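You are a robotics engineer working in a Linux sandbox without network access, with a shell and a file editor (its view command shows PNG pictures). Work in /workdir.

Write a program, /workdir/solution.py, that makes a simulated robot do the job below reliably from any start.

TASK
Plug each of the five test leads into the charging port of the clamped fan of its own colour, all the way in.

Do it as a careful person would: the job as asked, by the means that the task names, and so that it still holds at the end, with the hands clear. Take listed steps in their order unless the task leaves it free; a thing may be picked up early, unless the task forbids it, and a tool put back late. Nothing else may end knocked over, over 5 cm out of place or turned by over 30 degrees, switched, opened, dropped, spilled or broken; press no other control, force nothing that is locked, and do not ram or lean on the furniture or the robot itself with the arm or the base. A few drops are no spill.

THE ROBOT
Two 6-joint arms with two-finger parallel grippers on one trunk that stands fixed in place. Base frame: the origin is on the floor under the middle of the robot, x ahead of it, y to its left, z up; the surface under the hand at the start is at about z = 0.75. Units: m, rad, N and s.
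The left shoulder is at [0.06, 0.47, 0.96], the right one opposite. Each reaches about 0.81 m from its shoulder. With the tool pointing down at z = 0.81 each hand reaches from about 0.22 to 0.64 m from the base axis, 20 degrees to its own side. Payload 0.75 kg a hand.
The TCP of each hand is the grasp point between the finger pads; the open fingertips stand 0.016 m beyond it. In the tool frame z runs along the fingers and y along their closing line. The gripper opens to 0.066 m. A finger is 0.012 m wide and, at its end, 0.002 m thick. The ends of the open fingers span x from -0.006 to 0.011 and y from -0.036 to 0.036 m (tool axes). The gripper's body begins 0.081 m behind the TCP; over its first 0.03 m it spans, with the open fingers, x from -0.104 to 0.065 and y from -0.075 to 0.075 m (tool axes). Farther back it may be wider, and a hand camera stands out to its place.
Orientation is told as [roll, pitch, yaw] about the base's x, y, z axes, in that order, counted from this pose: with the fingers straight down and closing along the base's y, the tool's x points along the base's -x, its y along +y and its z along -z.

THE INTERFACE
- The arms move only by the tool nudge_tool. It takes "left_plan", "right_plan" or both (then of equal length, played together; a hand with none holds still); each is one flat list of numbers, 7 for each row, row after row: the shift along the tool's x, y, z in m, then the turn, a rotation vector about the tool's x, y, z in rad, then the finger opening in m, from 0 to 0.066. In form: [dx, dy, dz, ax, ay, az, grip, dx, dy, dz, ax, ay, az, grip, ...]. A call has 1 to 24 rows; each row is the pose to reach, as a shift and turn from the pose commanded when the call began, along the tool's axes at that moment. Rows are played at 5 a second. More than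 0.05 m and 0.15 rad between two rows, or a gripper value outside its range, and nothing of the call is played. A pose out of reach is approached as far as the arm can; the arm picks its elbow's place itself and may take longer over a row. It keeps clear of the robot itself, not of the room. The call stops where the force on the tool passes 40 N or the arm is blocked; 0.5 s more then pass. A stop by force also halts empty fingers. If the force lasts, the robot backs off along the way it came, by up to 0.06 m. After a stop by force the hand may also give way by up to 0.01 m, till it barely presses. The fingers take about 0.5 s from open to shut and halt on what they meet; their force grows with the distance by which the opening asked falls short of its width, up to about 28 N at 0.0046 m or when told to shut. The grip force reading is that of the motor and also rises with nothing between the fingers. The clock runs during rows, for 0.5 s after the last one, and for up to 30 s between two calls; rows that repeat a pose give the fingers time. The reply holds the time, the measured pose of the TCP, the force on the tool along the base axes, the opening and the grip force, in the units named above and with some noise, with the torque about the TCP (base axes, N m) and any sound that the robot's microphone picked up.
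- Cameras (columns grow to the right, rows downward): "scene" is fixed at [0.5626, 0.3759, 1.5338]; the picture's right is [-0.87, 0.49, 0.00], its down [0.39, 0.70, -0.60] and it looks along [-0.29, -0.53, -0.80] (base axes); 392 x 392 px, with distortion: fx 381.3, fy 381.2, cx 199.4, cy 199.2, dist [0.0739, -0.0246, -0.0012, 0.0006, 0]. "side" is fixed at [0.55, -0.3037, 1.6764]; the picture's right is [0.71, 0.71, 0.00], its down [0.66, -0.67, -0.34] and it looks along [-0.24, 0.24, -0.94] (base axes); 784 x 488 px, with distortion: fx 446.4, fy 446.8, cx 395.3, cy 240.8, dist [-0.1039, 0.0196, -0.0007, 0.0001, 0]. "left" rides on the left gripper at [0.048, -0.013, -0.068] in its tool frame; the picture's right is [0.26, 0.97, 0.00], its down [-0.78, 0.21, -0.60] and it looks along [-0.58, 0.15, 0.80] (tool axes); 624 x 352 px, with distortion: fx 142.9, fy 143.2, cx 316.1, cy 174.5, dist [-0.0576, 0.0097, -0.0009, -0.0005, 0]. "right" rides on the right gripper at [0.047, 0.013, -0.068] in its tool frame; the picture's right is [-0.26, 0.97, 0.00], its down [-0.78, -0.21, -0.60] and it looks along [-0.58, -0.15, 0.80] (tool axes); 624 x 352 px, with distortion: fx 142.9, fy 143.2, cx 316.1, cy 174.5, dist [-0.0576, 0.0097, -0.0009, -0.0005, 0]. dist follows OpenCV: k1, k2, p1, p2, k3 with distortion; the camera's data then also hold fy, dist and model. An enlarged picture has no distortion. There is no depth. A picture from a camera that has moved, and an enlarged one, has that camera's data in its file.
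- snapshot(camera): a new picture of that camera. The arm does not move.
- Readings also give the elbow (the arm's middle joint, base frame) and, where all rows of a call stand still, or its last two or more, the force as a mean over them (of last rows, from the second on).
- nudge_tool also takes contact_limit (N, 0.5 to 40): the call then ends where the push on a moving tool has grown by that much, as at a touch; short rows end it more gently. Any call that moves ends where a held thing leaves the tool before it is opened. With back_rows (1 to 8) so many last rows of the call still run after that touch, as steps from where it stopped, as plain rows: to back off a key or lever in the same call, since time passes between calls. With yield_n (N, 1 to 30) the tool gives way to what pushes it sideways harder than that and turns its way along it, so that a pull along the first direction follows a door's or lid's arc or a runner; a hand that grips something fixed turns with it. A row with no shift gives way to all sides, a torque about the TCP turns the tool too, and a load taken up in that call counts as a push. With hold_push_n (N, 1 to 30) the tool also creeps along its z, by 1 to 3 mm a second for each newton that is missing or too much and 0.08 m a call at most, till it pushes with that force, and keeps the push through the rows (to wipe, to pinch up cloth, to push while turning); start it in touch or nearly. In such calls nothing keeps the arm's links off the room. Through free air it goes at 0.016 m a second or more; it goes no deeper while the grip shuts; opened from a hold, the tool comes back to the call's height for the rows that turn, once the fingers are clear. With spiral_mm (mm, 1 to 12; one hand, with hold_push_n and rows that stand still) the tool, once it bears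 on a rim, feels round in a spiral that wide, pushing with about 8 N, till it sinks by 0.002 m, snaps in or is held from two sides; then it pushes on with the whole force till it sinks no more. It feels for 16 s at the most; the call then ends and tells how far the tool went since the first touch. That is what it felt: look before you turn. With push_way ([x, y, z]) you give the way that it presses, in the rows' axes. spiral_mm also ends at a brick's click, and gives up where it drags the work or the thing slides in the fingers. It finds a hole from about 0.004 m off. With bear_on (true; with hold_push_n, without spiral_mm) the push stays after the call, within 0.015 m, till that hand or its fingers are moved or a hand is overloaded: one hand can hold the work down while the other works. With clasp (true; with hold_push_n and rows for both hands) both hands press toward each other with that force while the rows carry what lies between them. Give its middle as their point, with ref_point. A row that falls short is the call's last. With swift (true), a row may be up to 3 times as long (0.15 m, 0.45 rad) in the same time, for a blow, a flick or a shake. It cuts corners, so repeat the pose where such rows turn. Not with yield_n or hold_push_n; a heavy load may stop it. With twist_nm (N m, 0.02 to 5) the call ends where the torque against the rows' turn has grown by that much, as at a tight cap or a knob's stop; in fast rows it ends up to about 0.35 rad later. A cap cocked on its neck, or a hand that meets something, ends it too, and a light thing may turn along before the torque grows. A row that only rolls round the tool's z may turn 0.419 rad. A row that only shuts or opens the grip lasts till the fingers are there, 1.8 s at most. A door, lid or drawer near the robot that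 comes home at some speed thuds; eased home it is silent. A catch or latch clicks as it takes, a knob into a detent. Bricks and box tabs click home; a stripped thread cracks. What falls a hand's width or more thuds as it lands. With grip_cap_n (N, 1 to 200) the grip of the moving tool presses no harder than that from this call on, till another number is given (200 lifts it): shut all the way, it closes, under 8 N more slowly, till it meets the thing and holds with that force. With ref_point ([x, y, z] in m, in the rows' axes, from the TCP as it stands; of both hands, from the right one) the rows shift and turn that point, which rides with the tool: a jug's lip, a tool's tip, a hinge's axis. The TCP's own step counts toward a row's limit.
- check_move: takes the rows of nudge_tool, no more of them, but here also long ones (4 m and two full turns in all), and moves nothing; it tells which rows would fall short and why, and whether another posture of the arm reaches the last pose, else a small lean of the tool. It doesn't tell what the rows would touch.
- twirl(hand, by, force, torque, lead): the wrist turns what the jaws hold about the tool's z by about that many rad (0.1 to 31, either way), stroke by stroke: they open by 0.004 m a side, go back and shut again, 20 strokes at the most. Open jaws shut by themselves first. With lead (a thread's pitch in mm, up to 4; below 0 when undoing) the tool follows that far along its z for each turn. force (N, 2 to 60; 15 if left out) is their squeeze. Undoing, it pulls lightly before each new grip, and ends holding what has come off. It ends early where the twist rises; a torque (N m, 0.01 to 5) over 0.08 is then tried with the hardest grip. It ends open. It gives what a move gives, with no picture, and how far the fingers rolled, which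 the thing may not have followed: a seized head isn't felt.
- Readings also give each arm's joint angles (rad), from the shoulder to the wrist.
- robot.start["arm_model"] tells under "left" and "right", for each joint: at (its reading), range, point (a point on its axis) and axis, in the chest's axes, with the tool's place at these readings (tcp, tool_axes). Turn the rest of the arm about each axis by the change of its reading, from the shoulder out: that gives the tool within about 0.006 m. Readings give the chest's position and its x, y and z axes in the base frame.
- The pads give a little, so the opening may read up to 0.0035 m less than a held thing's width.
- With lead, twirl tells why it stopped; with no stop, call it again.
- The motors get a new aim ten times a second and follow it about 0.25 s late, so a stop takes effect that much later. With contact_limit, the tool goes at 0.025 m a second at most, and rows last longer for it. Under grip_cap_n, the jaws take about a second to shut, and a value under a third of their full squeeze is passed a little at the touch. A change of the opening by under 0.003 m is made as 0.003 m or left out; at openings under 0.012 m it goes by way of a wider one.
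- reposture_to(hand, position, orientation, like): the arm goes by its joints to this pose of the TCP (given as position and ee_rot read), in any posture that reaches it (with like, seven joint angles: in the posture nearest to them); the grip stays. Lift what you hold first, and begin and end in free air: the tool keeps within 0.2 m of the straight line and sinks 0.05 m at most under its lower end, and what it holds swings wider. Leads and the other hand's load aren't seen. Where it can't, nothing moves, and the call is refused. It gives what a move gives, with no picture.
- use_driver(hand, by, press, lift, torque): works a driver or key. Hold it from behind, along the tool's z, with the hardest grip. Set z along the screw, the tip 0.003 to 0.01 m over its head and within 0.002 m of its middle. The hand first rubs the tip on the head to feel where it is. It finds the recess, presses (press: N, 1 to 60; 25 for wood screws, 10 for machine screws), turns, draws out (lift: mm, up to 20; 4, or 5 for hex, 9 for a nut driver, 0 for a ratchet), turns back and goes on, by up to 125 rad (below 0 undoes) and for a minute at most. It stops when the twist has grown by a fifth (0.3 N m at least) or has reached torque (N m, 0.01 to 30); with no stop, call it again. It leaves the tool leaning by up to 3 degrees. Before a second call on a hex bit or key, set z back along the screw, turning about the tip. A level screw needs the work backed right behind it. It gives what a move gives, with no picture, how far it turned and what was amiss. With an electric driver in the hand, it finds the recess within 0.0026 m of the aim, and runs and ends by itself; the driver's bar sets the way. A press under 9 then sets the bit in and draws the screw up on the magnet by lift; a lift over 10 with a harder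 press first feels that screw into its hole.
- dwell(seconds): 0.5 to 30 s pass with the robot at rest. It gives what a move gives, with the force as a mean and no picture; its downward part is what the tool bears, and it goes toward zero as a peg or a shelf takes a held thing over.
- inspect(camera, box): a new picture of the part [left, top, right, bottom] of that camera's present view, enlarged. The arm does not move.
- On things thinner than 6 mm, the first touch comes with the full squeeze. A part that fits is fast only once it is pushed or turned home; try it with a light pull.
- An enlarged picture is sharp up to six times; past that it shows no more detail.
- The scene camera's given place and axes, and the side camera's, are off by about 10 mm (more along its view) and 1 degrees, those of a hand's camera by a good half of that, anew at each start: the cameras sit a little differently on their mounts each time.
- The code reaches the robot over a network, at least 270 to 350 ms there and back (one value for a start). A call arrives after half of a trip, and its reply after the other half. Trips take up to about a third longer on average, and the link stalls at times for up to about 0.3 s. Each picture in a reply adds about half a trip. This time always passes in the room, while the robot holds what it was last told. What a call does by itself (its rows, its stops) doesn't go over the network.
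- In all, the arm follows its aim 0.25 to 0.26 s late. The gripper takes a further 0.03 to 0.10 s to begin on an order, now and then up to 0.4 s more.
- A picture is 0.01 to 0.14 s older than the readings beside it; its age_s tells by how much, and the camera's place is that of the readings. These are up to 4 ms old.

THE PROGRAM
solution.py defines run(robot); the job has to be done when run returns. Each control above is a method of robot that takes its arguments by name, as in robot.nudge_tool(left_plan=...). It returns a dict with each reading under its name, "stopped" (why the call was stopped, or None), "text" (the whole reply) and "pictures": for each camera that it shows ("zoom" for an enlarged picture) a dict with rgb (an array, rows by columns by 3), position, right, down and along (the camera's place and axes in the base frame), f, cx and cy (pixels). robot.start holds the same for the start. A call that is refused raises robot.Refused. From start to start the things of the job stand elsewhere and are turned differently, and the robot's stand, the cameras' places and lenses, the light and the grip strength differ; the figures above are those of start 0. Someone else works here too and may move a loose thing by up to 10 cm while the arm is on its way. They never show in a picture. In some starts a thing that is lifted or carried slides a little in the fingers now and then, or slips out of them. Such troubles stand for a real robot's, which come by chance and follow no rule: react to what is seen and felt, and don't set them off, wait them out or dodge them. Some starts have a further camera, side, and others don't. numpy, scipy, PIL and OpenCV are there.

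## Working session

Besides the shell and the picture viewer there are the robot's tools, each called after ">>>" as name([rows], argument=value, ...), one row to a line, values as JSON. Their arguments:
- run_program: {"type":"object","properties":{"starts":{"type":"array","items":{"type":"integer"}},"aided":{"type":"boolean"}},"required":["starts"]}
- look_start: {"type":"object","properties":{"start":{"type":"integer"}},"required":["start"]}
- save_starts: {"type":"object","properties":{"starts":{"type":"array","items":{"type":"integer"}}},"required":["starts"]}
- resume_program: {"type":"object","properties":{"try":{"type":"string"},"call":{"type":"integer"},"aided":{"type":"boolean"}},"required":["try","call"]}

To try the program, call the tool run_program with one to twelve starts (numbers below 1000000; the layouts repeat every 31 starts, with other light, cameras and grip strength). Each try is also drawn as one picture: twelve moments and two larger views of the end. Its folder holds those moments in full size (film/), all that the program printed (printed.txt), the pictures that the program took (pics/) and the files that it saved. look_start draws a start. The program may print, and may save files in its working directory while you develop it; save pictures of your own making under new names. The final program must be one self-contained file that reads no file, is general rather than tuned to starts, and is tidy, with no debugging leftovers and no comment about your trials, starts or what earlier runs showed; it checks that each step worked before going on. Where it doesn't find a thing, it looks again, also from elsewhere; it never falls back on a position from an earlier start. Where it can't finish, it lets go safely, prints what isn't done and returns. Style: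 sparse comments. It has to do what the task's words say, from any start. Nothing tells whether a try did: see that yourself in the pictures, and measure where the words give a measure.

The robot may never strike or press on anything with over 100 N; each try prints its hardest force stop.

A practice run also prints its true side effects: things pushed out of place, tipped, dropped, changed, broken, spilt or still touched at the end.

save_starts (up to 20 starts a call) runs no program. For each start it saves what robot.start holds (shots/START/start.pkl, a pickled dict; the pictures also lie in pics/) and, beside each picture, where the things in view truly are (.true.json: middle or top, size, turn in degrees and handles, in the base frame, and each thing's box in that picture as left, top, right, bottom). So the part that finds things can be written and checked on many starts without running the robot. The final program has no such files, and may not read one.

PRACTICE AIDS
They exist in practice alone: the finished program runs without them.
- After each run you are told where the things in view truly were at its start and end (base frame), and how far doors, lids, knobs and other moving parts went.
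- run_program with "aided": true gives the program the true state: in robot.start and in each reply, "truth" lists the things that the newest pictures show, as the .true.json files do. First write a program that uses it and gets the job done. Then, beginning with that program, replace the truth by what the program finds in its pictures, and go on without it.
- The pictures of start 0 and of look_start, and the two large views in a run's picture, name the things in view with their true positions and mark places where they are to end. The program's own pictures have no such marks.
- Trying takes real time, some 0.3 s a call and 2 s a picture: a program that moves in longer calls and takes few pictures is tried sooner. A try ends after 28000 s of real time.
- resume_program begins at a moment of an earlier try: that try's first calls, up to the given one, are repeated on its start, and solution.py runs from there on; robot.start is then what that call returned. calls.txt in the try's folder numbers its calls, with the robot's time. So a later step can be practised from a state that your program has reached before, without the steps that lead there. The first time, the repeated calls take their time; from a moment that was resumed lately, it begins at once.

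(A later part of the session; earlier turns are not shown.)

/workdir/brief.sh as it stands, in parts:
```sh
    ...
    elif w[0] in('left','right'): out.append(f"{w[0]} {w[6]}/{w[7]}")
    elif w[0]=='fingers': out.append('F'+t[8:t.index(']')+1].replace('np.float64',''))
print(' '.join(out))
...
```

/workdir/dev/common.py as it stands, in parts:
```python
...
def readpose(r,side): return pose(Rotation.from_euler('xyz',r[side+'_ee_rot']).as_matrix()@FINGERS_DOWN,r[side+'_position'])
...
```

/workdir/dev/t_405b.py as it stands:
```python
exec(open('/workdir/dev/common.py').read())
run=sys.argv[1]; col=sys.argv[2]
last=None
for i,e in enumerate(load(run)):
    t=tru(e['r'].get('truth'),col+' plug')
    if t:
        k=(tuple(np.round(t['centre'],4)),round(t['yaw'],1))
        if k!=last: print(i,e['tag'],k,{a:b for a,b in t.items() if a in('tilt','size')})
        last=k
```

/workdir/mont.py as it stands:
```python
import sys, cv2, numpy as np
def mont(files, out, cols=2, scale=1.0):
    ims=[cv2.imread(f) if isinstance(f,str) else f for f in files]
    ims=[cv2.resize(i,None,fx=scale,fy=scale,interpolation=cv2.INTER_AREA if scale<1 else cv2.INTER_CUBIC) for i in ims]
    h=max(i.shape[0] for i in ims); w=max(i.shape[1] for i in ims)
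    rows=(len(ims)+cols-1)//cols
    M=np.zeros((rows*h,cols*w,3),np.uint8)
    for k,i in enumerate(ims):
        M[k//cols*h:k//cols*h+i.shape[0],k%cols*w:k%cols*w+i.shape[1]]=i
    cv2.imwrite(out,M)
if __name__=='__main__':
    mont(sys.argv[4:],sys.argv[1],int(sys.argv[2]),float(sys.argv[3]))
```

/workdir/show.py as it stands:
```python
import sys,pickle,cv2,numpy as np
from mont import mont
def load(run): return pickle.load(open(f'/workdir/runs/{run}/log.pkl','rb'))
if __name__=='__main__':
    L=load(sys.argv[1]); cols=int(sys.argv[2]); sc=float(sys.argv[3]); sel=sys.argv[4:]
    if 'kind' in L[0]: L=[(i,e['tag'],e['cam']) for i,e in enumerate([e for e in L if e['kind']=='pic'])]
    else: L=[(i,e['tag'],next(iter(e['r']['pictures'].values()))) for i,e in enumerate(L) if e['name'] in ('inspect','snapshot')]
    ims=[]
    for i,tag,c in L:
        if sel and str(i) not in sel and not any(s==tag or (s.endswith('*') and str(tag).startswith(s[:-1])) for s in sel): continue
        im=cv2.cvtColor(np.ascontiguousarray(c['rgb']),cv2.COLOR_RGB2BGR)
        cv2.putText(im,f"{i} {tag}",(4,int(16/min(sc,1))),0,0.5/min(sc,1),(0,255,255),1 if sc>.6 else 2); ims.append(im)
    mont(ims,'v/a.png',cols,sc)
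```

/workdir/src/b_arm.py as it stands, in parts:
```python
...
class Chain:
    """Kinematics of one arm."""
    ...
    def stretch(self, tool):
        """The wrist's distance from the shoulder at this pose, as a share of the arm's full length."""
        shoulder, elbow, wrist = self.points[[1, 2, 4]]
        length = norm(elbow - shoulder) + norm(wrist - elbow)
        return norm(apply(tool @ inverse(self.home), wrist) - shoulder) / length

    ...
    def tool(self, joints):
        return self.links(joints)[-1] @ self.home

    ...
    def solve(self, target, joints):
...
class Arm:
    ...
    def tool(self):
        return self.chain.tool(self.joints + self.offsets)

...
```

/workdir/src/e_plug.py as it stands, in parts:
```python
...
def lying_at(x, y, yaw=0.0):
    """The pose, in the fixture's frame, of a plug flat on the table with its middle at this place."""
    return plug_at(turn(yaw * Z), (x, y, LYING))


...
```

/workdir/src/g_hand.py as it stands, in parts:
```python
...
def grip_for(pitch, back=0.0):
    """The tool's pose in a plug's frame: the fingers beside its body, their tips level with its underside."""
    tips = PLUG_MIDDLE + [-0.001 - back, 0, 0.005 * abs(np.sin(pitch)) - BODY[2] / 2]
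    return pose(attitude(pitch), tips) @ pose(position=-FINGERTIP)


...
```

>>> run_program(starts=[563,501,540,548,553,579,594,625], aided=true)

```text
start 563: the program ran to its end; ended at 174 s after 107 calls; force stops 0; side effects: none; picture: runs/058_start563/film.png
truly, at the start (base frame, m): black test lead middle [0.398, 0.222, 0.753]; black plug middle [0.384, 0.189, 0.754], turned -91.0 degrees; pink test lead middle [0.4, 0.162, 0.753]; pink plug middle [0.386, 0.141, 0.754], turned -95.0 degrees; white test lead middle [0.398, 0.066, 0.753]; white plug middle [0.385, 0.033, 0.754], turned -94.0 degrees; blue test lead middle [0.401, -0.006, 0.753]; blue plug middle [0.394, -0.029, 0.754], turned -90.0 degrees; yellow test lead middle [0.412, -0.113, 0.753]; yellow plug middle [0.434, -0.142, 0.754], turned -83.0 degrees
truly, at the end (base frame, m): black test lead middle [0.398, 0.222, 0.753]; black plug middle [0.384, 0.189, 0.754], turned -91.0 degrees; pink test lead middle [0.4, 0.162, 0.753]; pink plug middle [0.386, 0.141, 0.754], turned -95.0 degrees; white test lead middle [0.398, 0.066, 0.753]; white plug middle [0.385, 0.033, 0.754], turned -94.0 degrees; blue test lead middle [0.401, -0.006, 0.753]; blue plug middle [0.394, -0.029, 0.754], turned -90.0 degrees; yellow test lead middle [0.438, -0.011, 0.772]; yellow plug middle [0.441, 0.05, 0.816], turned -90.0 degrees
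0.12 {'yellow'}

start 501: the program ran to its end; ended at 188 s after 117 calls; force stops 1, the hardest at 40 N; side effects: none; picture: runs/058_start501/film.png
truly, at the start (base frame, m): black test lead middle [0.398, 0.222, 0.753]; black plug middle [0.384, 0.189, 0.754], turned -91.0 degrees; pink test lead middle [0.4, 0.162, 0.753]; pink plug middle [0.386, 0.141, 0.754], turned -95.0 degrees; white test lead middle [0.398, 0.066, 0.753]; white plug middle [0.385, 0.033, 0.754], turned -94.0 degrees; blue test lead middle [0.401, -0.006, 0.753]; blue plug middle [0.394, -0.029, 0.754], turned -90.0 degrees; yellow test lead middle [0.412, -0.113, 0.753]; yellow plug middle [0.434, -0.142, 0.754], turned -83.0 degrees
truly, at the end (base frame, m): black test lead middle [0.398, 0.222, 0.753]; black plug middle [0.384, 0.189, 0.754], turned -91.0 degrees; pink test lead middle [0.4, 0.162, 0.753]; pink plug middle [0.386, 0.141, 0.754], turned -95.0 degrees; white test lead middle [0.398, 0.066, 0.753]; white plug middle [0.385, 0.033, 0.754], turned -94.0 degrees; blue test lead middle [0.401, -0.006, 0.753]; blue plug middle [0.394, -0.029, 0.754], turned -90.0 degrees; yellow test lead middle [0.438, -0.011, 0.771]; yellow plug middle [0.44, 0.05, 0.815], turned -90.0 degrees
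0.12 {'yellow'}

start 540: the program ran to its end; ended at 177 s after 111 calls; force stops 0; side effects: none; picture: runs/058_start540/film.png
truly, at the start (base frame, m): black test lead middle [0.408, 0.235, 0.753]; black plug middle [0.421, 0.211, 0.754], turned -94.0 degrees; pink test lead middle [0.4, 0.156, 0.753]; pink plug middle [0.389, 0.132, 0.754], turned -94.0 degrees; white test lead middle [0.4, 0.061, 0.753]; white plug middle [0.393, 0.029, 0.754], turned -90.0 degrees; blue test lead middle [0.415, 0.0, 0.753]; blue plug middle [0.438, -0.016, 0.754], turned -95.0 degrees; yellow test lead middle [0.4, -0.101, 0.753]; yellow plug middle [0.396, -0.133, 0.754], turned -88.0 degrees
truly, at the end (base frame, m): black test lead middle [0.408, 0.235, 0.753]; black plug middle [0.421, 0.211, 0.754], turned -94.0 degrees; pink test lead middle [0.4, 0.156, 0.753]; pink plug middle [0.389, 0.132, 0.754], turned -94.0 degrees; white test lead middle [0.4, 0.061, 0.753]; white plug middle [0.393, 0.029, 0.754], turned -90.0 degrees; blue test lead middle [0.415, 0.0, 0.753]; blue plug middle [0.438, -0.016, 0.754], turned -95.0 degrees; yellow test lead middle [0.443, -0.008, 0.778]; yellow plug middle [0.441, 0.05, 0.817], turned -90.0 degrees
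0.12 {'yellow'}

start 548: the program ran to its end; ended at 171 s after 110 calls; force stops 0; side effects: none; picture: runs/058_start548/film.png
truly, at the start (base frame, m): black test lead middle [0.411, 0.232, 0.753]; black plug middle [0.429, 0.211, 0.754], turned -89.0 degrees; pink test lead middle [0.401, 0.152, 0.753]; pink plug middle [0.398, 0.129, 0.754], turned -89.0 degrees; white test lead middle [0.398, 0.055, 0.753]; white plug middle [0.384, 0.018, 0.754], turned -90.0 degrees; blue test lead middle [0.412, -0.029, 0.753]; blue plug middle [0.434, -0.067, 0.754], turned -95.0 degrees; yellow test lead middle [0.402, -0.106, 0.753]; yellow plug middle [0.401, -0.148, 0.754], turned -97.0 degrees
truly, at the end (base frame, m): black test lead middle [0.411, 0.232, 0.753]; black plug middle [0.429, 0.211, 0.754], turned -89.0 degrees; pink test lead middle [0.401, 0.152, 0.753]; pink plug middle [0.398, 0.129, 0.754], turned -89.0 degrees; white test lead middle [0.398, 0.055, 0.753]; white plug middle [0.384, 0.018, 0.754], turned -90.0 degrees; blue test lead middle [0.412, -0.029, 0.753]; blue plug middle [0.434, -0.067, 0.754], turned -95.0 degrees; yellow test lead middle [0.441, -0.008, 0.774]; yellow plug middle [0.44, 0.05, 0.815], turned -90.0 degrees
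0.18 {'yellow'}

start 553: the program ran to its end; ended at 165 s after 104 calls; force stops 0; side effects: none; picture: runs/058_start553/film.png
truly, at the start (base frame, m): black test lead middle [0.416, 0.236, 0.753]; black plug middle [0.441, 0.218, 0.754], turned -87.0 degrees; pink test lead middle [0.398, 0.161, 0.753]; pink plug middle [0.377, 0.139, 0.754], turned -95.0 degrees; white test lead middle [0.411, 0.057, 0.753]; white plug middle [0.433, 0.034, 0.754], turned -82.0 degrees; blue test lead middle [0.407, -0.007, 0.753]; blue plug middle [0.419, -0.034, 0.754], turned -98.0 degrees; yellow test lead middle [0.407, -0.088, 0.753]; yellow plug middle [0.418, -0.108, 0.754], turned -88.0 degrees
truly, at the end (base frame, m): black test lead middle [0.416, 0.236, 0.753]; black plug middle [0.441, 0.218, 0.754], turned -87.0 degrees; pink test lead middle [0.398, 0.161, 0.753]; pink plug middle [0.377, 0.139, 0.754], turned -95.0 degrees; white test lead middle [0.411, 0.057, 0.753]; white plug middle [0.433, 0.034, 0.754], turned -82.0 degrees; blue test lead middle [0.407, -0.007, 0.753]; blue plug middle [0.419, -0.034, 0.754], turned -98.0 degrees; yellow test lead middle [0.438, -0.011, 0.773]; yellow plug middle [0.441, 0.05, 0.816], turned -90.0 degrees
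0.12 {'yellow'}

start 579: the program ran to its end; ended at 213 s after 140 calls; force stops 0; side effects: none; picture: runs/058_start579/film.png
truly, at the start (base frame, m): black test lead middle [0.411, 0.232, 0.753]; black plug middle [0.429, 0.211, 0.754], turned -89.0 degrees; pink test lead middle [0.401, 0.152, 0.753]; pink plug middle [0.398, 0.129, 0.754], turned -89.0 degrees; white test lead middle [0.398, 0.055, 0.753]; white plug middle [0.384, 0.018, 0.754], turned -90.0 degrees; blue test lead middle [0.412, -0.029, 0.753]; blue plug middle [0.434, -0.067, 0.754], turned -95.0 degrees; yellow test lead middle [0.402, -0.106, 0.753]; yellow plug middle [0.401, -0.148, 0.754], turned -97.0 degrees
truly, at the end (base frame, m): black test lead middle [0.411, 0.232, 0.753]; black plug middle [0.429, 0.211, 0.754], turned -89.0 degrees; pink test lead middle [0.401, 0.152, 0.753]; pink plug middle [0.398, 0.129, 0.754], turned -89.0 degrees; white test lead middle [0.398, 0.055, 0.753]; white plug middle [0.384, 0.018, 0.754], turned -90.0 degrees; blue test lead middle [0.412, -0.029, 0.753]; blue plug middle [0.434, -0.067, 0.754], turned -95.0 degrees; yellow test lead middle [0.441, -0.008, 0.774]; yellow plug middle [0.441, 0.05, 0.815], turned -90.0 degrees
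0.18 {'yellow'}

start 594: the program ran to its end; ended at 168 s after 107 calls; force stops 0; side effects: none; picture: runs/058_start594/film.png
truly, at the start (base frame, m): black test lead middle [0.398, 0.222, 0.753]; black plug middle [0.384, 0.189, 0.754], turned -91.0 degrees; pink test lead middle [0.4, 0.162, 0.753]; pink plug middle [0.386, 0.141, 0.754], turned -95.0 degrees; white test lead middle [0.398, 0.066, 0.753]; white plug middle [0.385, 0.033, 0.754], turned -94.0 degrees; blue test lead middle [0.401, -0.006, 0.753]; blue plug middle [0.394, -0.029, 0.754], turned -90.0 degrees; yellow test lead middle [0.412, -0.113, 0.753]; yellow plug middle [0.434, -0.142, 0.754], turned -83.0 degrees
truly, at the end (base frame, m): black test lead middle [0.398, 0.222, 0.753]; black plug middle [0.384, 0.189, 0.754], turned -91.0 degrees; pink test lead middle [0.4, 0.162, 0.753]; pink plug middle [0.386, 0.141, 0.754], turned -95.0 degrees; white test lead middle [0.398, 0.066, 0.753]; white plug middle [0.385, 0.033, 0.754], turned -94.0 degrees; blue test lead middle [0.401, -0.006, 0.753]; blue plug middle [0.394, -0.029, 0.754], turned -90.0 degrees; yellow test lead middle [0.437, -0.012, 0.771]; yellow plug middle [0.441, 0.05, 0.815], turned -90.0 degrees
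0.24 {'yellow'}

start 625: the program ran to its end; ended at 175 s after 107 calls; force stops 0; side effects: none; picture: runs/058_start625/film.png
truly, at the start (base frame, m): black test lead middle [0.398, 0.222, 0.753]; black plug middle [0.384, 0.189, 0.754], turned -91.0 degrees; pink test lead middle [0.4, 0.162, 0.753]; pink plug middle [0.386, 0.141, 0.754], turned -95.0 degrees; white test lead middle [0.398, 0.066, 0.753]; white plug middle [0.385, 0.033, 0.754], turned -94.0 degrees; blue test lead middle [0.401, -0.006, 0.753]; blue plug middle [0.394, -0.029, 0.754], turned -90.0 degrees; yellow test lead middle [0.412, -0.113, 0.753]; yellow plug middle [0.434, -0.142, 0.754], turned -83.0 degrees
truly, at the end (base frame, m): black test lead middle [0.398, 0.222, 0.753]; black plug middle [0.384, 0.189, 0.754], turned -91.0 degrees; pink test lead middle [0.4, 0.162, 0.753]; pink plug middle [0.386, 0.141, 0.754], turned -95.0 degrees; white test lead middle [0.398, 0.066, 0.753]; white plug middle [0.385, 0.033, 0.754], turned -94.0 degrees; blue test lead middle [0.401, -0.006, 0.753]; blue plug middle [0.394, -0.029, 0.754], turned -90.0 degrees; yellow test lead middle [0.437, -0.011, 0.771]; yellow plug middle [0.441, 0.05, 0.815], turned -90.0 degrees
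0.18 {'yellow'}
```

```bash
cd /workdir && cp old/solution_056.py solution.py; for s in 563 501 540 548 553 579 594 625; do echo "== $s"; grep -E "SHORT|eased|push|straighten|seated|held|!|TROUBLE" runs/058_start$s/full.txt | cut -c1-170; python3 dev/t_405b.py 058_start$s yellow | tail -4 | sed "s/np.float64//g; s/'size.*\], //"; done
```

```text
== 563
[63] SHORT 0.12
[78] held 0.89 [ 0.8 -0.1 -0.2  5.2 -8.   6.5] 0.011
[80] held 0.91 [-0.5  0.   0.2 -0.6  0.7 -2.4] 0.011
[80] eased 0.08 0.968
[97]    ! steer heard: snap
[99] push True [5.5 0.  0.6] heard: snap sighted
[99] straighten [-0.   0.2 -0.8] [-13.    0.2  -0.8]
[106] seated yellow 0.93 1.0 [ -0.7  -0.3   0.4  -1.  -21.8   1.8]
97 steer (((0.441), (0.05), (0.815)), -90.0) {'tilt': 94}
98 steer (((0.441), (0.05), (0.816)), -90.0) {'tilt': 94}
99 relax (((0.441), (0.05), (0.816)), -91.0) {'tilt': 94}
101 set_grip (((0.441), (0.05), (0.816)), -90.0) {'tilt': 93}
== 501
[63] SHORT 0.12
[78] held 0.95 [  1.    0.3   1.1  18.7 -37.6  21.7] 0.0112
[80] held 0.99 [-0.5  0.1  0.2  7.8 -2.3 -1.3] 0.0112
[80] eased 0.14 0.971
[100]    ! steer stops so far: 1, the hardest at 40 N stopped in row 2 (right hand): the force on the tool passed its limit at 40 N (the readings are from after the stop)
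[101] push False [4.7 0.5 0.6]  sighted
[106]    ! steer heard: snap stops so far: 1, the hardest at 40 N
[108] push True [6.2 0.6 0.8] heard: snap sighted
[109] straighten [-0.   0.6 -1.8] [-12.2   0.4  -1.8]
[116] seated yellow 0.76 1.0 [ -1.6   0.5   0.2  10.7 -13.8  12.4]
106 steer (((0.441), (0.051), (0.814)), -91.0) {'tilt': 98}
107 steer (((0.441), (0.051), (0.814)), -92.0) {'tilt': 98}
109 steer (((0.441), (0.051), (0.814)), -91.0) {'tilt': 98}
111 set_grip (((0.44), (0.05), (0.815)), -90.0) {'tilt': 96}
== 540
[66] SHORT 0.12
[81] held 0.73 [  2.    0.1   1.1 -12.1 -14.3  15. ] 0.0112
[83] held 0.83 [-0.7  0.   0.4 -5.4  3.3 -5.5] 0.0112
[83] eased 0.0 0.965
[101]    ! steer heard: snap
[103] push True [ 6.6  0.1 -0.3] heard: snap sighted
[103] straighten [-0.   0.2 -0.3] [-11.9   0.2  -0.3]
[110] seated yellow 0.86 1.0 [ 1.1 -0.2 -0.2  2.  10.   1.8]
101 steer (((0.441), (0.05), (0.817)), -91.0) {'tilt': 89}
102 steer (((0.441), (0.05), (0.817)), -90.0) {'tilt': 89}
103 relax (((0.441), (0.05), (0.817)), -91.0) {'tilt': 89}
105 set_grip (((0.441), (0.05), (0.817)), -90.0) {'tilt': 90}
== 548
[62] SHORT 0.18
[77] held 0.95 [ 0.  -0.1  0.2  1.6  2.4  2.5] 0.0113
[79] held 0.89 [-0.2  0.1  0.2  6.  -5.9  0.8] 0.0113
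[79] eased 0.1 0.97
[99]    ! steer heard: snap
[101] push True [ 6.6  0.1 -0.2] heard: snap sighted
[102] straighten [-0.   0.2 -2.1] [-12.1   0.1  -2.1]
[109] seated yellow 0.88 0.99 [-0.9  0.5 -0.2 17.8 -8.3  9.9]
96 steer (((0.438), (0.05), (0.814)), -90.0) {'tilt': 98}
99 steer (((0.441), (0.05), (0.815)), -90.0) {'tilt': 97}
101 relax (((0.441), (0.05), (0.815)), -91.0) {'tilt': 97}
104 set_grip (((0.44), (0.05), (0.815)), -90.0) {'tilt': 95}
== 553
[63] SHORT 0.12
[78] held 0.8 [ 0.9 -0.3  0.2  6.6  0.3 -3.2] 0.0113
[80] held 0.91 [-0.6  0.1  0.2  5.3  1.2  0.7] 0.0113
[80] eased 0.04 0.967
[95]    ! steer heard: snap
[96] push True [ 7.3 -0.5 -0. ] heard: snap sighted
[96] straighten [-0.  -0.4 -0.8] [-11.2  -0.4  -0.8]
[103] seated yellow 0.94 1.0 [-0.  -0.5 -0.1  0.6  7.9  2.3]
91 steer (((0.436), (0.05), (0.816)), -90.0) {'tilt': 91}
92 steer (((0.437), (0.05), (0.816)), -90.0) {'tilt': 92}
94 steer (((0.438), (0.05), (0.816)), -90.0) {'tilt': 92}
95 steer (((0.441), (0.05), (0.816)), -90.0) {'tilt': 92}
== 579
[62] SHORT 0.18
[77] held 0.86 [ 0.8 -0.1  0.3  4.8 -2.7  2. ] 0.0112
[79] held 0.88 [-0.6  0.1  0.4  4.1  1.  -0. ] 0.0112
[79] eased 0.1 0.971
[92] push False [-0.   0.8 -1. ]  sighted
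[97] held 0.68 [ -0.   -0.2  -0.4  -3.7 -87.6  -7.8] 0.0112
[97] eased 0.08 0.97
[108] push False [-0.9  0.6 -1.5]  sighted
[113] held 0.88 [  -0.2    0.2    1.3    1.5 -131.2    8.5] 0.0112
[113] eased 0.12 0.973
[129]    ! steer heard: snap
[131] push True [ 5.5 -0.1  0.3] heard: snap sighted
[132] straighten [-0.  -0.1 -1.9] [-12.9   0.1  -1.8]
[139] seated yellow 0.9 0.99 [ -0.5  -0.2   0.3  27.6 -25.8  13.6]
124 steer (((0.436), (0.05), (0.815)), -90.0) {'tilt': 96}
125 steer (((0.437), (0.05), (0.815)), -90.0) {'tilt': 96}
128 steer (((0.438), (0.05), (0.815)), -91.0) {'tilt': 96}
129 steer (((0.441), (0.05), (0.815)), -90.0) {'tilt': 96}
== 594
[61] SHORT 0.24
[76] held 0.84 [  0.7  -0.4   0.   -5.6 -35.  -12.9] 0.0112
[78] held 0.91 [-1.   0.2  0.3 -9.5 24.3  0.5] 0.0112
[78] eased 0.12 0.971
[96]    ! steer heard: snap
[98] push True [6.  0.1 0.5] heard: snap sighted
[99] straighten [-0.   0.2 -1.7] [-12.4  -0.1  -1.7]
[106] seated yellow 0.78 1.0 [ -1.1   0.    0.2  14.3 -13.5  11.3]
94 steer (((0.438), (0.05), (0.814)), -89.0) {'tilt': 98}
95 steer (((0.438), (0.05), (0.814)), -90.0) {'tilt': 98}
96 steer (((0.441), (0.05), (0.814)), -90.0) {'tilt': 98}
97 steer (((0.441), (0.05), (0.815)), -90.0) {'tilt': 97}
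== 625
[62] SHORT 0.18
[77] held 0.85 [ 1.9 -0.4 -0.3  5.5 -5.7 -8.2] 0.0112
[79] held 0.88 [ -0.7   0.3   1.5  -2.5 -67.2   8.7] 0.0112
[79] eased 0.14 0.973
[96]    ! steer heard: snap
[98] push True [6.  0.1 1.3] heard: snap sighted
[99] straighten [-0.   0.3 -1.2] [-12.4   0.2  -1.2]
[106] seated yellow 0.81 1.0 [-1.2 -0.2  0.2  6.7 -9.4  1.9]
94 steer (((0.438), (0.05), (0.815)), -90.0) {'tilt': 96}
96 steer (((0.441), (0.05), (0.815)), -90.0) {'tilt': 96}
98 relax (((0.441), (0.05), (0.815)), -91.0) {'tilt': 96}
101 set_grip (((0.441), (0.05), (0.815)), -90.0) {'tilt': 95}
```

```bash
cd /workdir && cat > dev/t_elbow.py <<'EOF'
exec(open('/workdir/dev/common.py').read())
L=load('057_start563'); d=L[0]['r']; ch=Chain(d,'right')
for e in (0.035,0.1,0.2,0.3,0.4,0.5,0.6,0.7):
    j=ch.rest.copy(); j[2]=e; print(e,round(ch.stretch(ch.tool(j)),4))
F=L[321]['ctx']['frame']
for yaw in (-.4,-.2,0,.2):
    print(yaw,*[ch.solve(F@lying_at(-.05,-.223,yaw)@grip_for(p),ch.rest)[3:].round(2) for p in (-.65,-.7,-.75)])
for run in ('058_start501','057_start501','051_start129'):
    print(run)
    out=[]
    for i,e in enumerate(load(run)):
        r=e['r']
        if e['tag']=='steer' and r['right_joint angles'][3]<0.75: out.append((i,r['right_joint angles'][3],round(Chain(load(run)[0]['r'],'right').stretch(readpose(r,'right')),3)) if False else (i,r['right_joint angles'][3],np.round(r['right_wrist_force']).astype(int).tolist()))
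    print(out)
EOF
python3 dev/t_elbow.py; grep -h "out of reach" runs/0[2345]*/full.txt | sed 's/.*(row [0-9]*: //; s/; short.*//' | sort | uniq -c; awk -F'[][]' '$2>=80 && $2<=110' runs/058_start501/full.txt | cut -c1-120;  awk -F'[][]' '$2>=285 && $2<=312' runs/057_start501/full.txt | cut -c1-120
```

```text
0.035 0.9968
0.1 0.9988
0.2 1.0
0.3 0.9986
0.4 0.9948
0.5 0.9885
0.6 0.9797
0.7 0.9684
-0.4 [-0.96  0.81  2.14] [-1.02  0.84  2.21] [-1.08  0.87  2.27]
-0.2 [-1.13  0.67  2.13] [-1.21  0.7   2.22] [-1.28  0.73  2.3 ]
0 [-1.33  0.53  2.14] [-1.44  0.57  2.26] [-1.53  0.61  2.37]
0.2 [-1.61  0.4   2.21] [-1.76  0.45  2.37] [-1.87  0.5   2.5 ]
058_start501
[(83, 0.749, [-6, -14, 1]), (84, 0.747, [-8, -14, 2]), (85, 0.738, [-7, -14, 2]), (86, 0.731, [-8, -15, 1]), (87, 0.705, [-8, -14, 2]), (88, 0.7, [4, 8, -1]), (89, 0.712, [1, 12, 1]), (90, 0.721, [-10, -13, -2]), (91, 0.702, [-16, -16, 2]), (92, 0.703, [-13, -5, -2]), (93, 0.703, [-10, 4, 3]), (94, 0.703, [-16, -6, 4]), (95, 0.705, [-20, -4, 4]), (96, 0.693, [-18, -6, 2]), (97, 0.693, [-10, 14, -2]), (98, 0.695, [-16, 3, 2]), (99, 0.691, [-28, -23, 0]), (100, 0.679, [-2, -6, 0]), (102, 0.696, [1, 10, 4]), (103, 0.695, [-7, -4, 2]), (104, 0.689, [-14, -15, 4]), (105, 0.682, [-18, -15, 2]), (106, 0.672, [-13, -1, 4]), (107, 0.663, [-9, 9, 3]), (109, 0.691, [9, 15, -1])]
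057_start501
[(292, 0.73, [-8, -14, 2]), (293, 0.703, [-8, -13, 2]), (294, 0.689, [-7, -14, 2]), (295, 0.672, [-8, -14, 1]), (296, 0.663, [-9, -14, 1]), (297, 0.661, [6, 12, -2]), (298, 0.681, [5, 16, -2]), (299, 0.653, [-15, -16, 2]), (300, 0.66, [2, 16, 0]), (301, 0.665, [-10, -6, -2]), (302, 0.658, [-17, -15, 1]), (303, 0.649, [-20, -15, 1]), (304, 0.642, [-18, -2, 1]), (305, 0.639, [-22, -13, 0])]
051_start129
[(282, 0.744, [-7, -13, 1]), (283, 0.696, [-7, -14, 1]), (284, 0.707, [3, 8, -2]), (285, 0.674, [-8, -15, 1]), (286, 0.693, [-2, -4, 1]), (287, 0.656, [-6, -8, -1]), (288, 0.66, [6, 16, -1]), (289, 0.66, [-10, -15, -2]), (290, 0.658, [-5, 1, -1]), (291, 0.651, [-16, -14, -3]), (292, 0.644, [-5, 9, -1]), (293, 0.635, [-16, -12, -2]), (294, 0.644, [-2, 20, -4]), (295, 0.632, [-23, -16, -3]), (296, 0.628, [-14, 1, -5]), (297, 0.613, [-23, -16, -4])]
      1 [1001] TROUBLE white the plug is out of reach
      1 [1102] TROUBLE white the plug is out of reach
      1 [1529] TROUBLE black the plug is out of reach
      1 [1687] TROUBLE black the plug is out of reach
      1 [1737] TROUBLE black the plug is out of reach
      1 [2133] TROUBLE pink the plug is out of reach
      1 [237] TROUBLE pink the plug is out of reach
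      1 [240] TROUBLE pink the plug is out of reach
      1 [279] TROUBLE yellow the plug is out of reach
      1 [281] TROUBLE blue the plug is out of reach
      1 [288] TROUBLE yellow the plug is out of reach
      1 [299] TROUBLE pink the plug is out of reach
      1 [371] TROUBLE pink the plug is out of reach
      1 [374] TROUBLE pink the plug is out of reach
      2 [376] TROUBLE pink the plug is out of reach
      1 [378] TROUBLE pink the plug is out of reach
      1 [380] TROUBLE pink the plug is out of reach
      1 [382] TROUBLE pink the plug is out of reach
      1 [382] TROUBLE white the plug is out of reach
      1 [386] TROUBLE yellow the plug is out of reach
      1 [390] TROUBLE white the plug is out of reach
      1 [395] TROUBLE blue the plug is out of reach
      1 [396] TROUBLE white the plug is out of reach
      1 [400] TROUBLE white the plug is out of reach
      1 [402] TROUBLE blue the plug is out of reach
      1 [407] TROUBLE yellow the plug is out of reach
      1 [414] TROUBLE white the plug is out of reach
      1 [419] TROUBLE white the plug is out of reach
      1 [425] TROUBLE white the plug is out of reach
      1 [433] TROUBLE white the plug is out of reach
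      1 [434] TROUBLE yellow the plug is out of reach
      1 [437] TROUBLE yellow the plug is out of reach
      1 [438] TROUBLE pink the plug is out of reach
      1 [438] TROUBLE yellow the plug is out of reach
      1 [440] TROUBLE pink the plug is out of reach
      1 [442] TROUBLE pink the plug is out of reach
      1 [447] TROUBLE white the plug is out of reach
      1 [449] TROUBLE white the plug is out of reach
      1 [455] TROUBLE yellow the plug is out of reach
      1 [461] TROUBLE white the plug is out of reach
      1 [470] TROUBLE yellow the plug is out of reach
      1 [478] TROUBLE blue the plug is out of reach
      1 [481] TROUBLE white the plug is out of reach
      1 [484] TROUBLE white the plug is out of reach
      1 [486] TROUBLE blue the plug is out of reach
      1 [487] TROUBLE blue the plug is out of reach
      1 [494] TROUBLE pink the plug is out of reach
      1 [494] TROUBLE white the plug is out of reach
      1 [495] TROUBLE white the plug is out of reach
      1 [496] TROUBLE blue the plug is out of reach
      1 [496] TROUBLE white the plug is out of reach
      1 [498] TROUBLE white the plug is out of reach
      1 [502] TROUBLE yellow the plug is out of reach
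      1 [505] TROUBLE blue the plug is out of reach
      1 [505] TROUBLE yellow the plug is out of reach
      1 [508] TROUBLE pink the plug is out of reach
      1 [509] TROUBLE blue the plug is out of reach
      1 [510] TROUBLE white the plug is out of reach
      1 [514] TROUBLE blue the plug is out of reach
      1 [523] TROUBLE blue the plug is out of reach
      1 [525] TROUBLE yellow the plug is out of reach
      1 [532] TROUBLE blue the plug is out of reach
      1 [540] TROUBLE white the plug is out of reach
      1 [541] TROUBLE blue the plug is out of reach
      1 [545] TROUBLE white the plug is out of reach
      1 [545] TROUBLE yellow the plug is out of reach
      1 [549] TROUBLE blue the plug is out of reach
      1 [550] TROUBLE blue the plug is out of reach
      1 [558] TROUBLE pink the plug is out of reach
      1 [572] TROUBLE white the plug is out of reach
      1 [576] TROUBLE yellow the plug is out of reach
      1 [581] TROUBLE yellow the plug is out of reach
      1 [613] TROUBLE yellow the plug is out of reach
      1 [617] TROUBLE yellow the plug is out of reach
      1 [665] TROUBLE pink the plug is out of reach
      1 [672] TROUBLE yellow the plug is out of reach
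      1 [683] TROUBLE yellow the plug is out of reach
      1 [690] TROUBLE white the plug is out of reach
      1 [696] TROUBLE yellow the plug is out of reach
      1 [708] TROUBLE yellow the plug is out of reach
      1 [720] TROUBLE yellow the plug is out of reach
      1 [722] TROUBLE black the plug is out of reach
      1 [743] TROUBLE pink the plug is out of reach
      1 [758] TROUBLE black the plug is out of reach
      1 [794] TROUBLE black the plug is out of reach
      1 [841] TROUBLE white the plug is out of reach
      1 [851] TROUBLE black the plug is out of reach
      1 [859] TROUBLE white the plug is out of reach
      1 [886] TROUBLE black the plug is out of reach
      1 [900] TROUBLE black the plug is out of reach
      1 [910] TROUBLE white the plug is out of reach
      1 [934] TROUBLE white the plug is out of reach
      1 [986] TROUBLE white the plug is out of reach
      1 [999] TROUBLE black the plug is out of reach
     23 joint 4 at its end (1 is at the shoulder)
   1438 joint 6 at its end (1 is at the shoulder)
     19 the arm can't take that pose from this posture
      5 the arm would meet the other arm
   1923 the arm would meet the robot's body
[80] held 0.99 [-0.5  0.1  0.2  7.8 -2.3 -1.3] 0.0112
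[80] eased 0.14 0.971
[81]   0.0 [-15.2   0.3  -1.5] [  1. -16.  23.  -1. -16.   8.]
[82]   0.0 [-9.3  0.2 -0.5] [  2. -17.  25.  -2. -16.   9.]
[83]   0.0 [-6.8  1.4 -0.1] [  1. -18.  27.  -2. -15.   9.]
[84]   0.0 [-3.7 -0.5 -0.3] [  1. -17.  22.  -1. -12.   6.]
[85]   0.0 [-1.9 -0.1  0.4] [  1. -14.  17.  -0.  -8.   4.]
[86]   0.0 [-1.5  0.5  0.4] [ -0. -10.  10.   1.  -4.   0.]
[87]   0.0 [-0.8  1.4  0.3] [ -1. -12.  16.  -0.  -8.   4.]
[88]   0.0 [-0.7  1.4  0.4] [ -2. -17.  25.  -2. -15.   9.]
[89]   2.5 [-0.2  1.   0.3] [-20. -18.  26. -10. -16.  10.] 
[90]   5.0 [ 0.3 -1.1  0.3] [-37. -17.  22. -18. -16.  10.] 
[91]   7.5 [ 1.2 -0.5 -0.1] [-51. -20.  26. -27. -22.  10.] 
[92]  10.0 [ 2.3 -0.2 -0.2] [-68. -22.  27. -33. -24.  12.] 
[93]  10.0 [ 2.4 -0.  -0.2] [-69. -22.  25. -31. -23.   9.] 
[94]  12.5 [ 2.6 -0.1 -0.3] [-87. -22.  22. -36. -24.   6.] 
[95]  15.0 [ 2.9  0.3 -0.7] [-105.  -22.   18.  -41.  -22.    7.] 
[96]  17.5 [ 3.   0.2 -0.6] [-106.  -25.   16.  -43.  -27.    6.] 
[97]  20.0 [ 3.4  0.2 -0.7] [-106.  -27.   15.  -46.  -32.    4.] 
[98]  22.5 [ 3.8  0.3 -0.5] [-105.  -28.   10.  -49.  -34.    1.] 
[99]  25.0 [ 4.1  0.4 -0.4] [-105.  -28.    3.  -52.  -34.   -2.] 
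[100]    ! steer stops so far: 1, the hardest at 40 N stopped in row 2 (right hand): the force on the tool passed its li
[100]  27.5 [4.7 0.1 0.7] [ -0. -18.  25.   6. -12.  10.] 
[101] push False [4.7 0.5 0.6]  sighted
[102]   2.5 [4.8 0.7 0.4] [-16.  -7.  12.  -3.  -8.   5.] 
[103]   5.0 [4.8 0.6 0.4] [-30.  -2.   3. -13.  -4.   3.] 
[104]   7.5 [4.8 0.6 0.3] [-43.  -1.  -2. -21.  -3.   2.] 
[105]  10.0 [4.9 0.6 0.2] [-59.  -1.  -4. -28.  -4.   2.] 
[106]    ! steer heard: snap stops so far: 1, the hardest at 40 N
[106]  12.5 [6.4 0.6 0.1] [-76.  -4.  -1. -35.  -7.   4.] heard: snap
[107]  12.5 [6.5 0.6 0.1] [-76.  -6.   1. -35.  -9.   4.] heard: snap
[108] push True [6.2 0.6 0.8] heard: snap sighted
[109] straighten [-0.   0.6 -1.8] [-12.2   0.4  -1.8]
[285] pick [-0.2  1.2  0.8] 0.0112
[287] held 0.92 [-0.1 -0.2  0.4 22.1  8.6 -3.8] 0.0112
[290] held 0.99 [  -0.3    0.3    1.8   -7.6 -105.5   11.5] 0.0112
[291]   0.0 [-13.8  -0.2   0.7] [  0. -13.  15.   2. -13.   2.]
[292]   0.0 [-9.3 -0.3 -0.5] [  0. -12.  13.   3. -11.   0.]
[293]   0.0 [-6.5  1.1  0. ] [ -0. -15.  18.   4. -13.   0.]
[294]   0.0 [-3.1 -0.1 -0.4] [  0. -16.  19.   3. -13.   1.]
[295]   0.0 [-2.2  0.9  0.5] [ -0. -16.  21.   2. -14.   2.]
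[296]   0.0 [-1.7  2.   0.5] [ -2. -18.  25.   0. -16.   3.]
[297]   0.0 [-1.4  0.8  0.4] [ -3. -19.  30.  -2. -21.   6.]
[298]   2.5 [-0.5  1.   0.6] [-20. -18.  25.  -9. -18.   7.] 
[299]   5.0 [0.7 0.1 0.2] [-36. -23.  32. -18. -24.  10.] 
[300]   5.0 [0.9 0.1 0.1] [-37. -23.  32. -17. -25.   9.] 
[301]   7.5 [1.5 0.4 0.1] [-54. -22.  27. -23. -23.   9.] 
[302]  10.0 [2.  0.3 0. ] [-72. -22.  23. -29. -21.   8.] 
[303]  12.5 [ 2.3  0.2 -0.1] [-90. -23.  22. -36. -23.  10.] 
[304]    ! steer heard: snap
[304]  15.0 [ 6.4 -0.3 -0.3] [-105.  -25.   21.  -42.  -20.    9.] heard: snap
[305]  15.0 [ 6.2 -0.3 -0.3] [-105.  -21.   12.  -41.  -14.    6.] heard: snap
[306] push True [ 5.8 -0.3  0.6] heard: snap sighted
```

```bash
cd /workdir && ls && ls old dev src && diff -r old/src_056 src; cat build.sh
```

```text
__pycache__
brief.sh
build.sh
dev
embed.py
give.pkl
mont.py
odd.sh
old
pics
runs
shots
show.py
solution.py
src
start0
v
dev:
common.py
drop.py
e1.py
e2.py
e3.py
e4.py
e5.py
e6.py
e7.py
e8.py
e9.py
ed.py
emb.py
lint.py
main.py
mkres.py
rec.py
replay.py
starts.pkl
t_405b.py
t_bal.py
t_bias.py
t_black.py
t_block.py
t_cast.py
t_cast2.py
t_close.py
t_col.py
t_crop.py
t_drift.py
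t_drop.py
t_elbow.py
t_fans.py
t_geo.py
t_give.py
t_give2.py
t_give3.py
t_held.py
t_home.py
t_j.py
t_joint.py
t_joint2.py
t_joint3.py
t_joint4.py
t_joint5.py
t_joint6.py
t_k.py
t_k2.py
t_lead.py
t_light.py
t_ly.py
t_lying.py
t_m405.py
t_map.py
t_mont.py
t_mount.py
t_mount2.py
t_ov.py
t_pale.py
t_plan.py
t_push.py
t_reach.py
t_scan.py
t_seat.py
t_seq.py
t_sign.py
t_slide.py
t_slip.py
t_steer.py
t_tip.py
t_wrist.py
t_x.py

old:
an1.py
an2.py
an3.py
an4.py
an5.py
an6.py
dev.py
fing.py
kin.py
lib0.py
plot.py
portfit.py
solution_048.py
solution_052.py
solution_056.py
src_018
src_020
src_023
src_032
src_034
src_035
src_038
src_039
src_040
src_047
src_048
src_052
src_056
t.py

src:
a_geom.py
b_arm.py
c_port.py
d_survey.py
e_plug.py
f_find.py
g_hand.py
h_job.py
diff -r old/src_056/b_arm.py src/b_arm.py
23c23
<         """Whether this pose leaves the wrist's joints well within their ranges."""
---
>         """Whether this pose leaves the wrist bent its usual way and its joints well within their ranges."""
25c25,26
<         return np.all(((joints > self.ranges[:, 0] + 0.4) & (joints < self.ranges[:, 1] - 0.4))[3:])
---
>         inside = (joints > self.ranges[:, 0] + 0.3) & (joints < self.ranges[:, 1] - 0.3)
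>         return joints[4] > 0.1 and inside[3:].all()
diff -r old/src_056/g_hand.py src/g_hand.py
308a309,318
>     def line_up(self, index):
>         """Makes sure that the held plug can go in; at the end of the arm's reach it may enter a little nose up."""
>         for limit in np.linspace(REACH - 0.008, REACH + 0.002, 11):
>             tool = port_pose(index, TIP[0]) @ inverse(self.held)
>             if self.arm.chain.stretch(self.world(tool)) < limit:
>                 break
>             self.held = self.held @ pose(turn(0.02 * Y))
>         if room(tool, solids(())) < 0.001 or self.stretch(tool) > REACH + 0.003 or tool[2, 2] > -0.7:
>             raise Trouble("the plug sits badly in the fingers")
> 
346a357,364
>     def straighten(self, index, middle):
>         """Levels a plug that is home, by bringing its middle (a point of the tool) onto the port's axis."""
>         arm, port = self.arm, self.survey.port(index)
>         aside = apply(inverse(port) @ arm.tool, middle) * [0, 1, 1]
>         if norm(aside) > 0.0012:
>             arm.steer(moved(arm.tool, -port[:3, :3] @ aside))
>         log('straighten', mm(aside), mm(apply(inverse(port) @ arm.tool, middle)))
> 
349c367
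<         inside = False
---
>         inside, middle = False, apply(self.held, PLUG_MIDDLE)
359,361c377,379
<                 tool, offset = port_pose(index, TIP[0]) @ inverse(self.held), np.array([0, y, z]) / 1000
<                 if room(tool, solids(())) < 0.001 or self.stretch(tool) > REACH + 0.003 or tool[2, 2] > -0.7:
<                     raise Trouble("the plug sits badly in the fingers")
---
>                 middle, offset = apply(self.held, PLUG_MIDDLE), np.array([0, y, z]) / 1000
>                 self.line_up(index)
>                 log('eased', round(norm(apply(self.held, PLUG_MIDDLE) - middle) / 0.0185, 2), round(self.stretch(port_pose(index, TIP[0]) @ inverse(self.held)), 3))
364a383
>                 self.straighten(index, middle)
#!/bin/bash
# usage: build.sh [dev/exp.py]  -> solution.py   (no argument: final build, log lines stripped)
cd /workdir
if [ -z "$1" ]; then cat src/*.py | grep -vE '^\s*log\(' > solution.py; else cat src/*.py dev/rec.py "$@" > solution.py; fi
python3 -m py_compile solution.py
```

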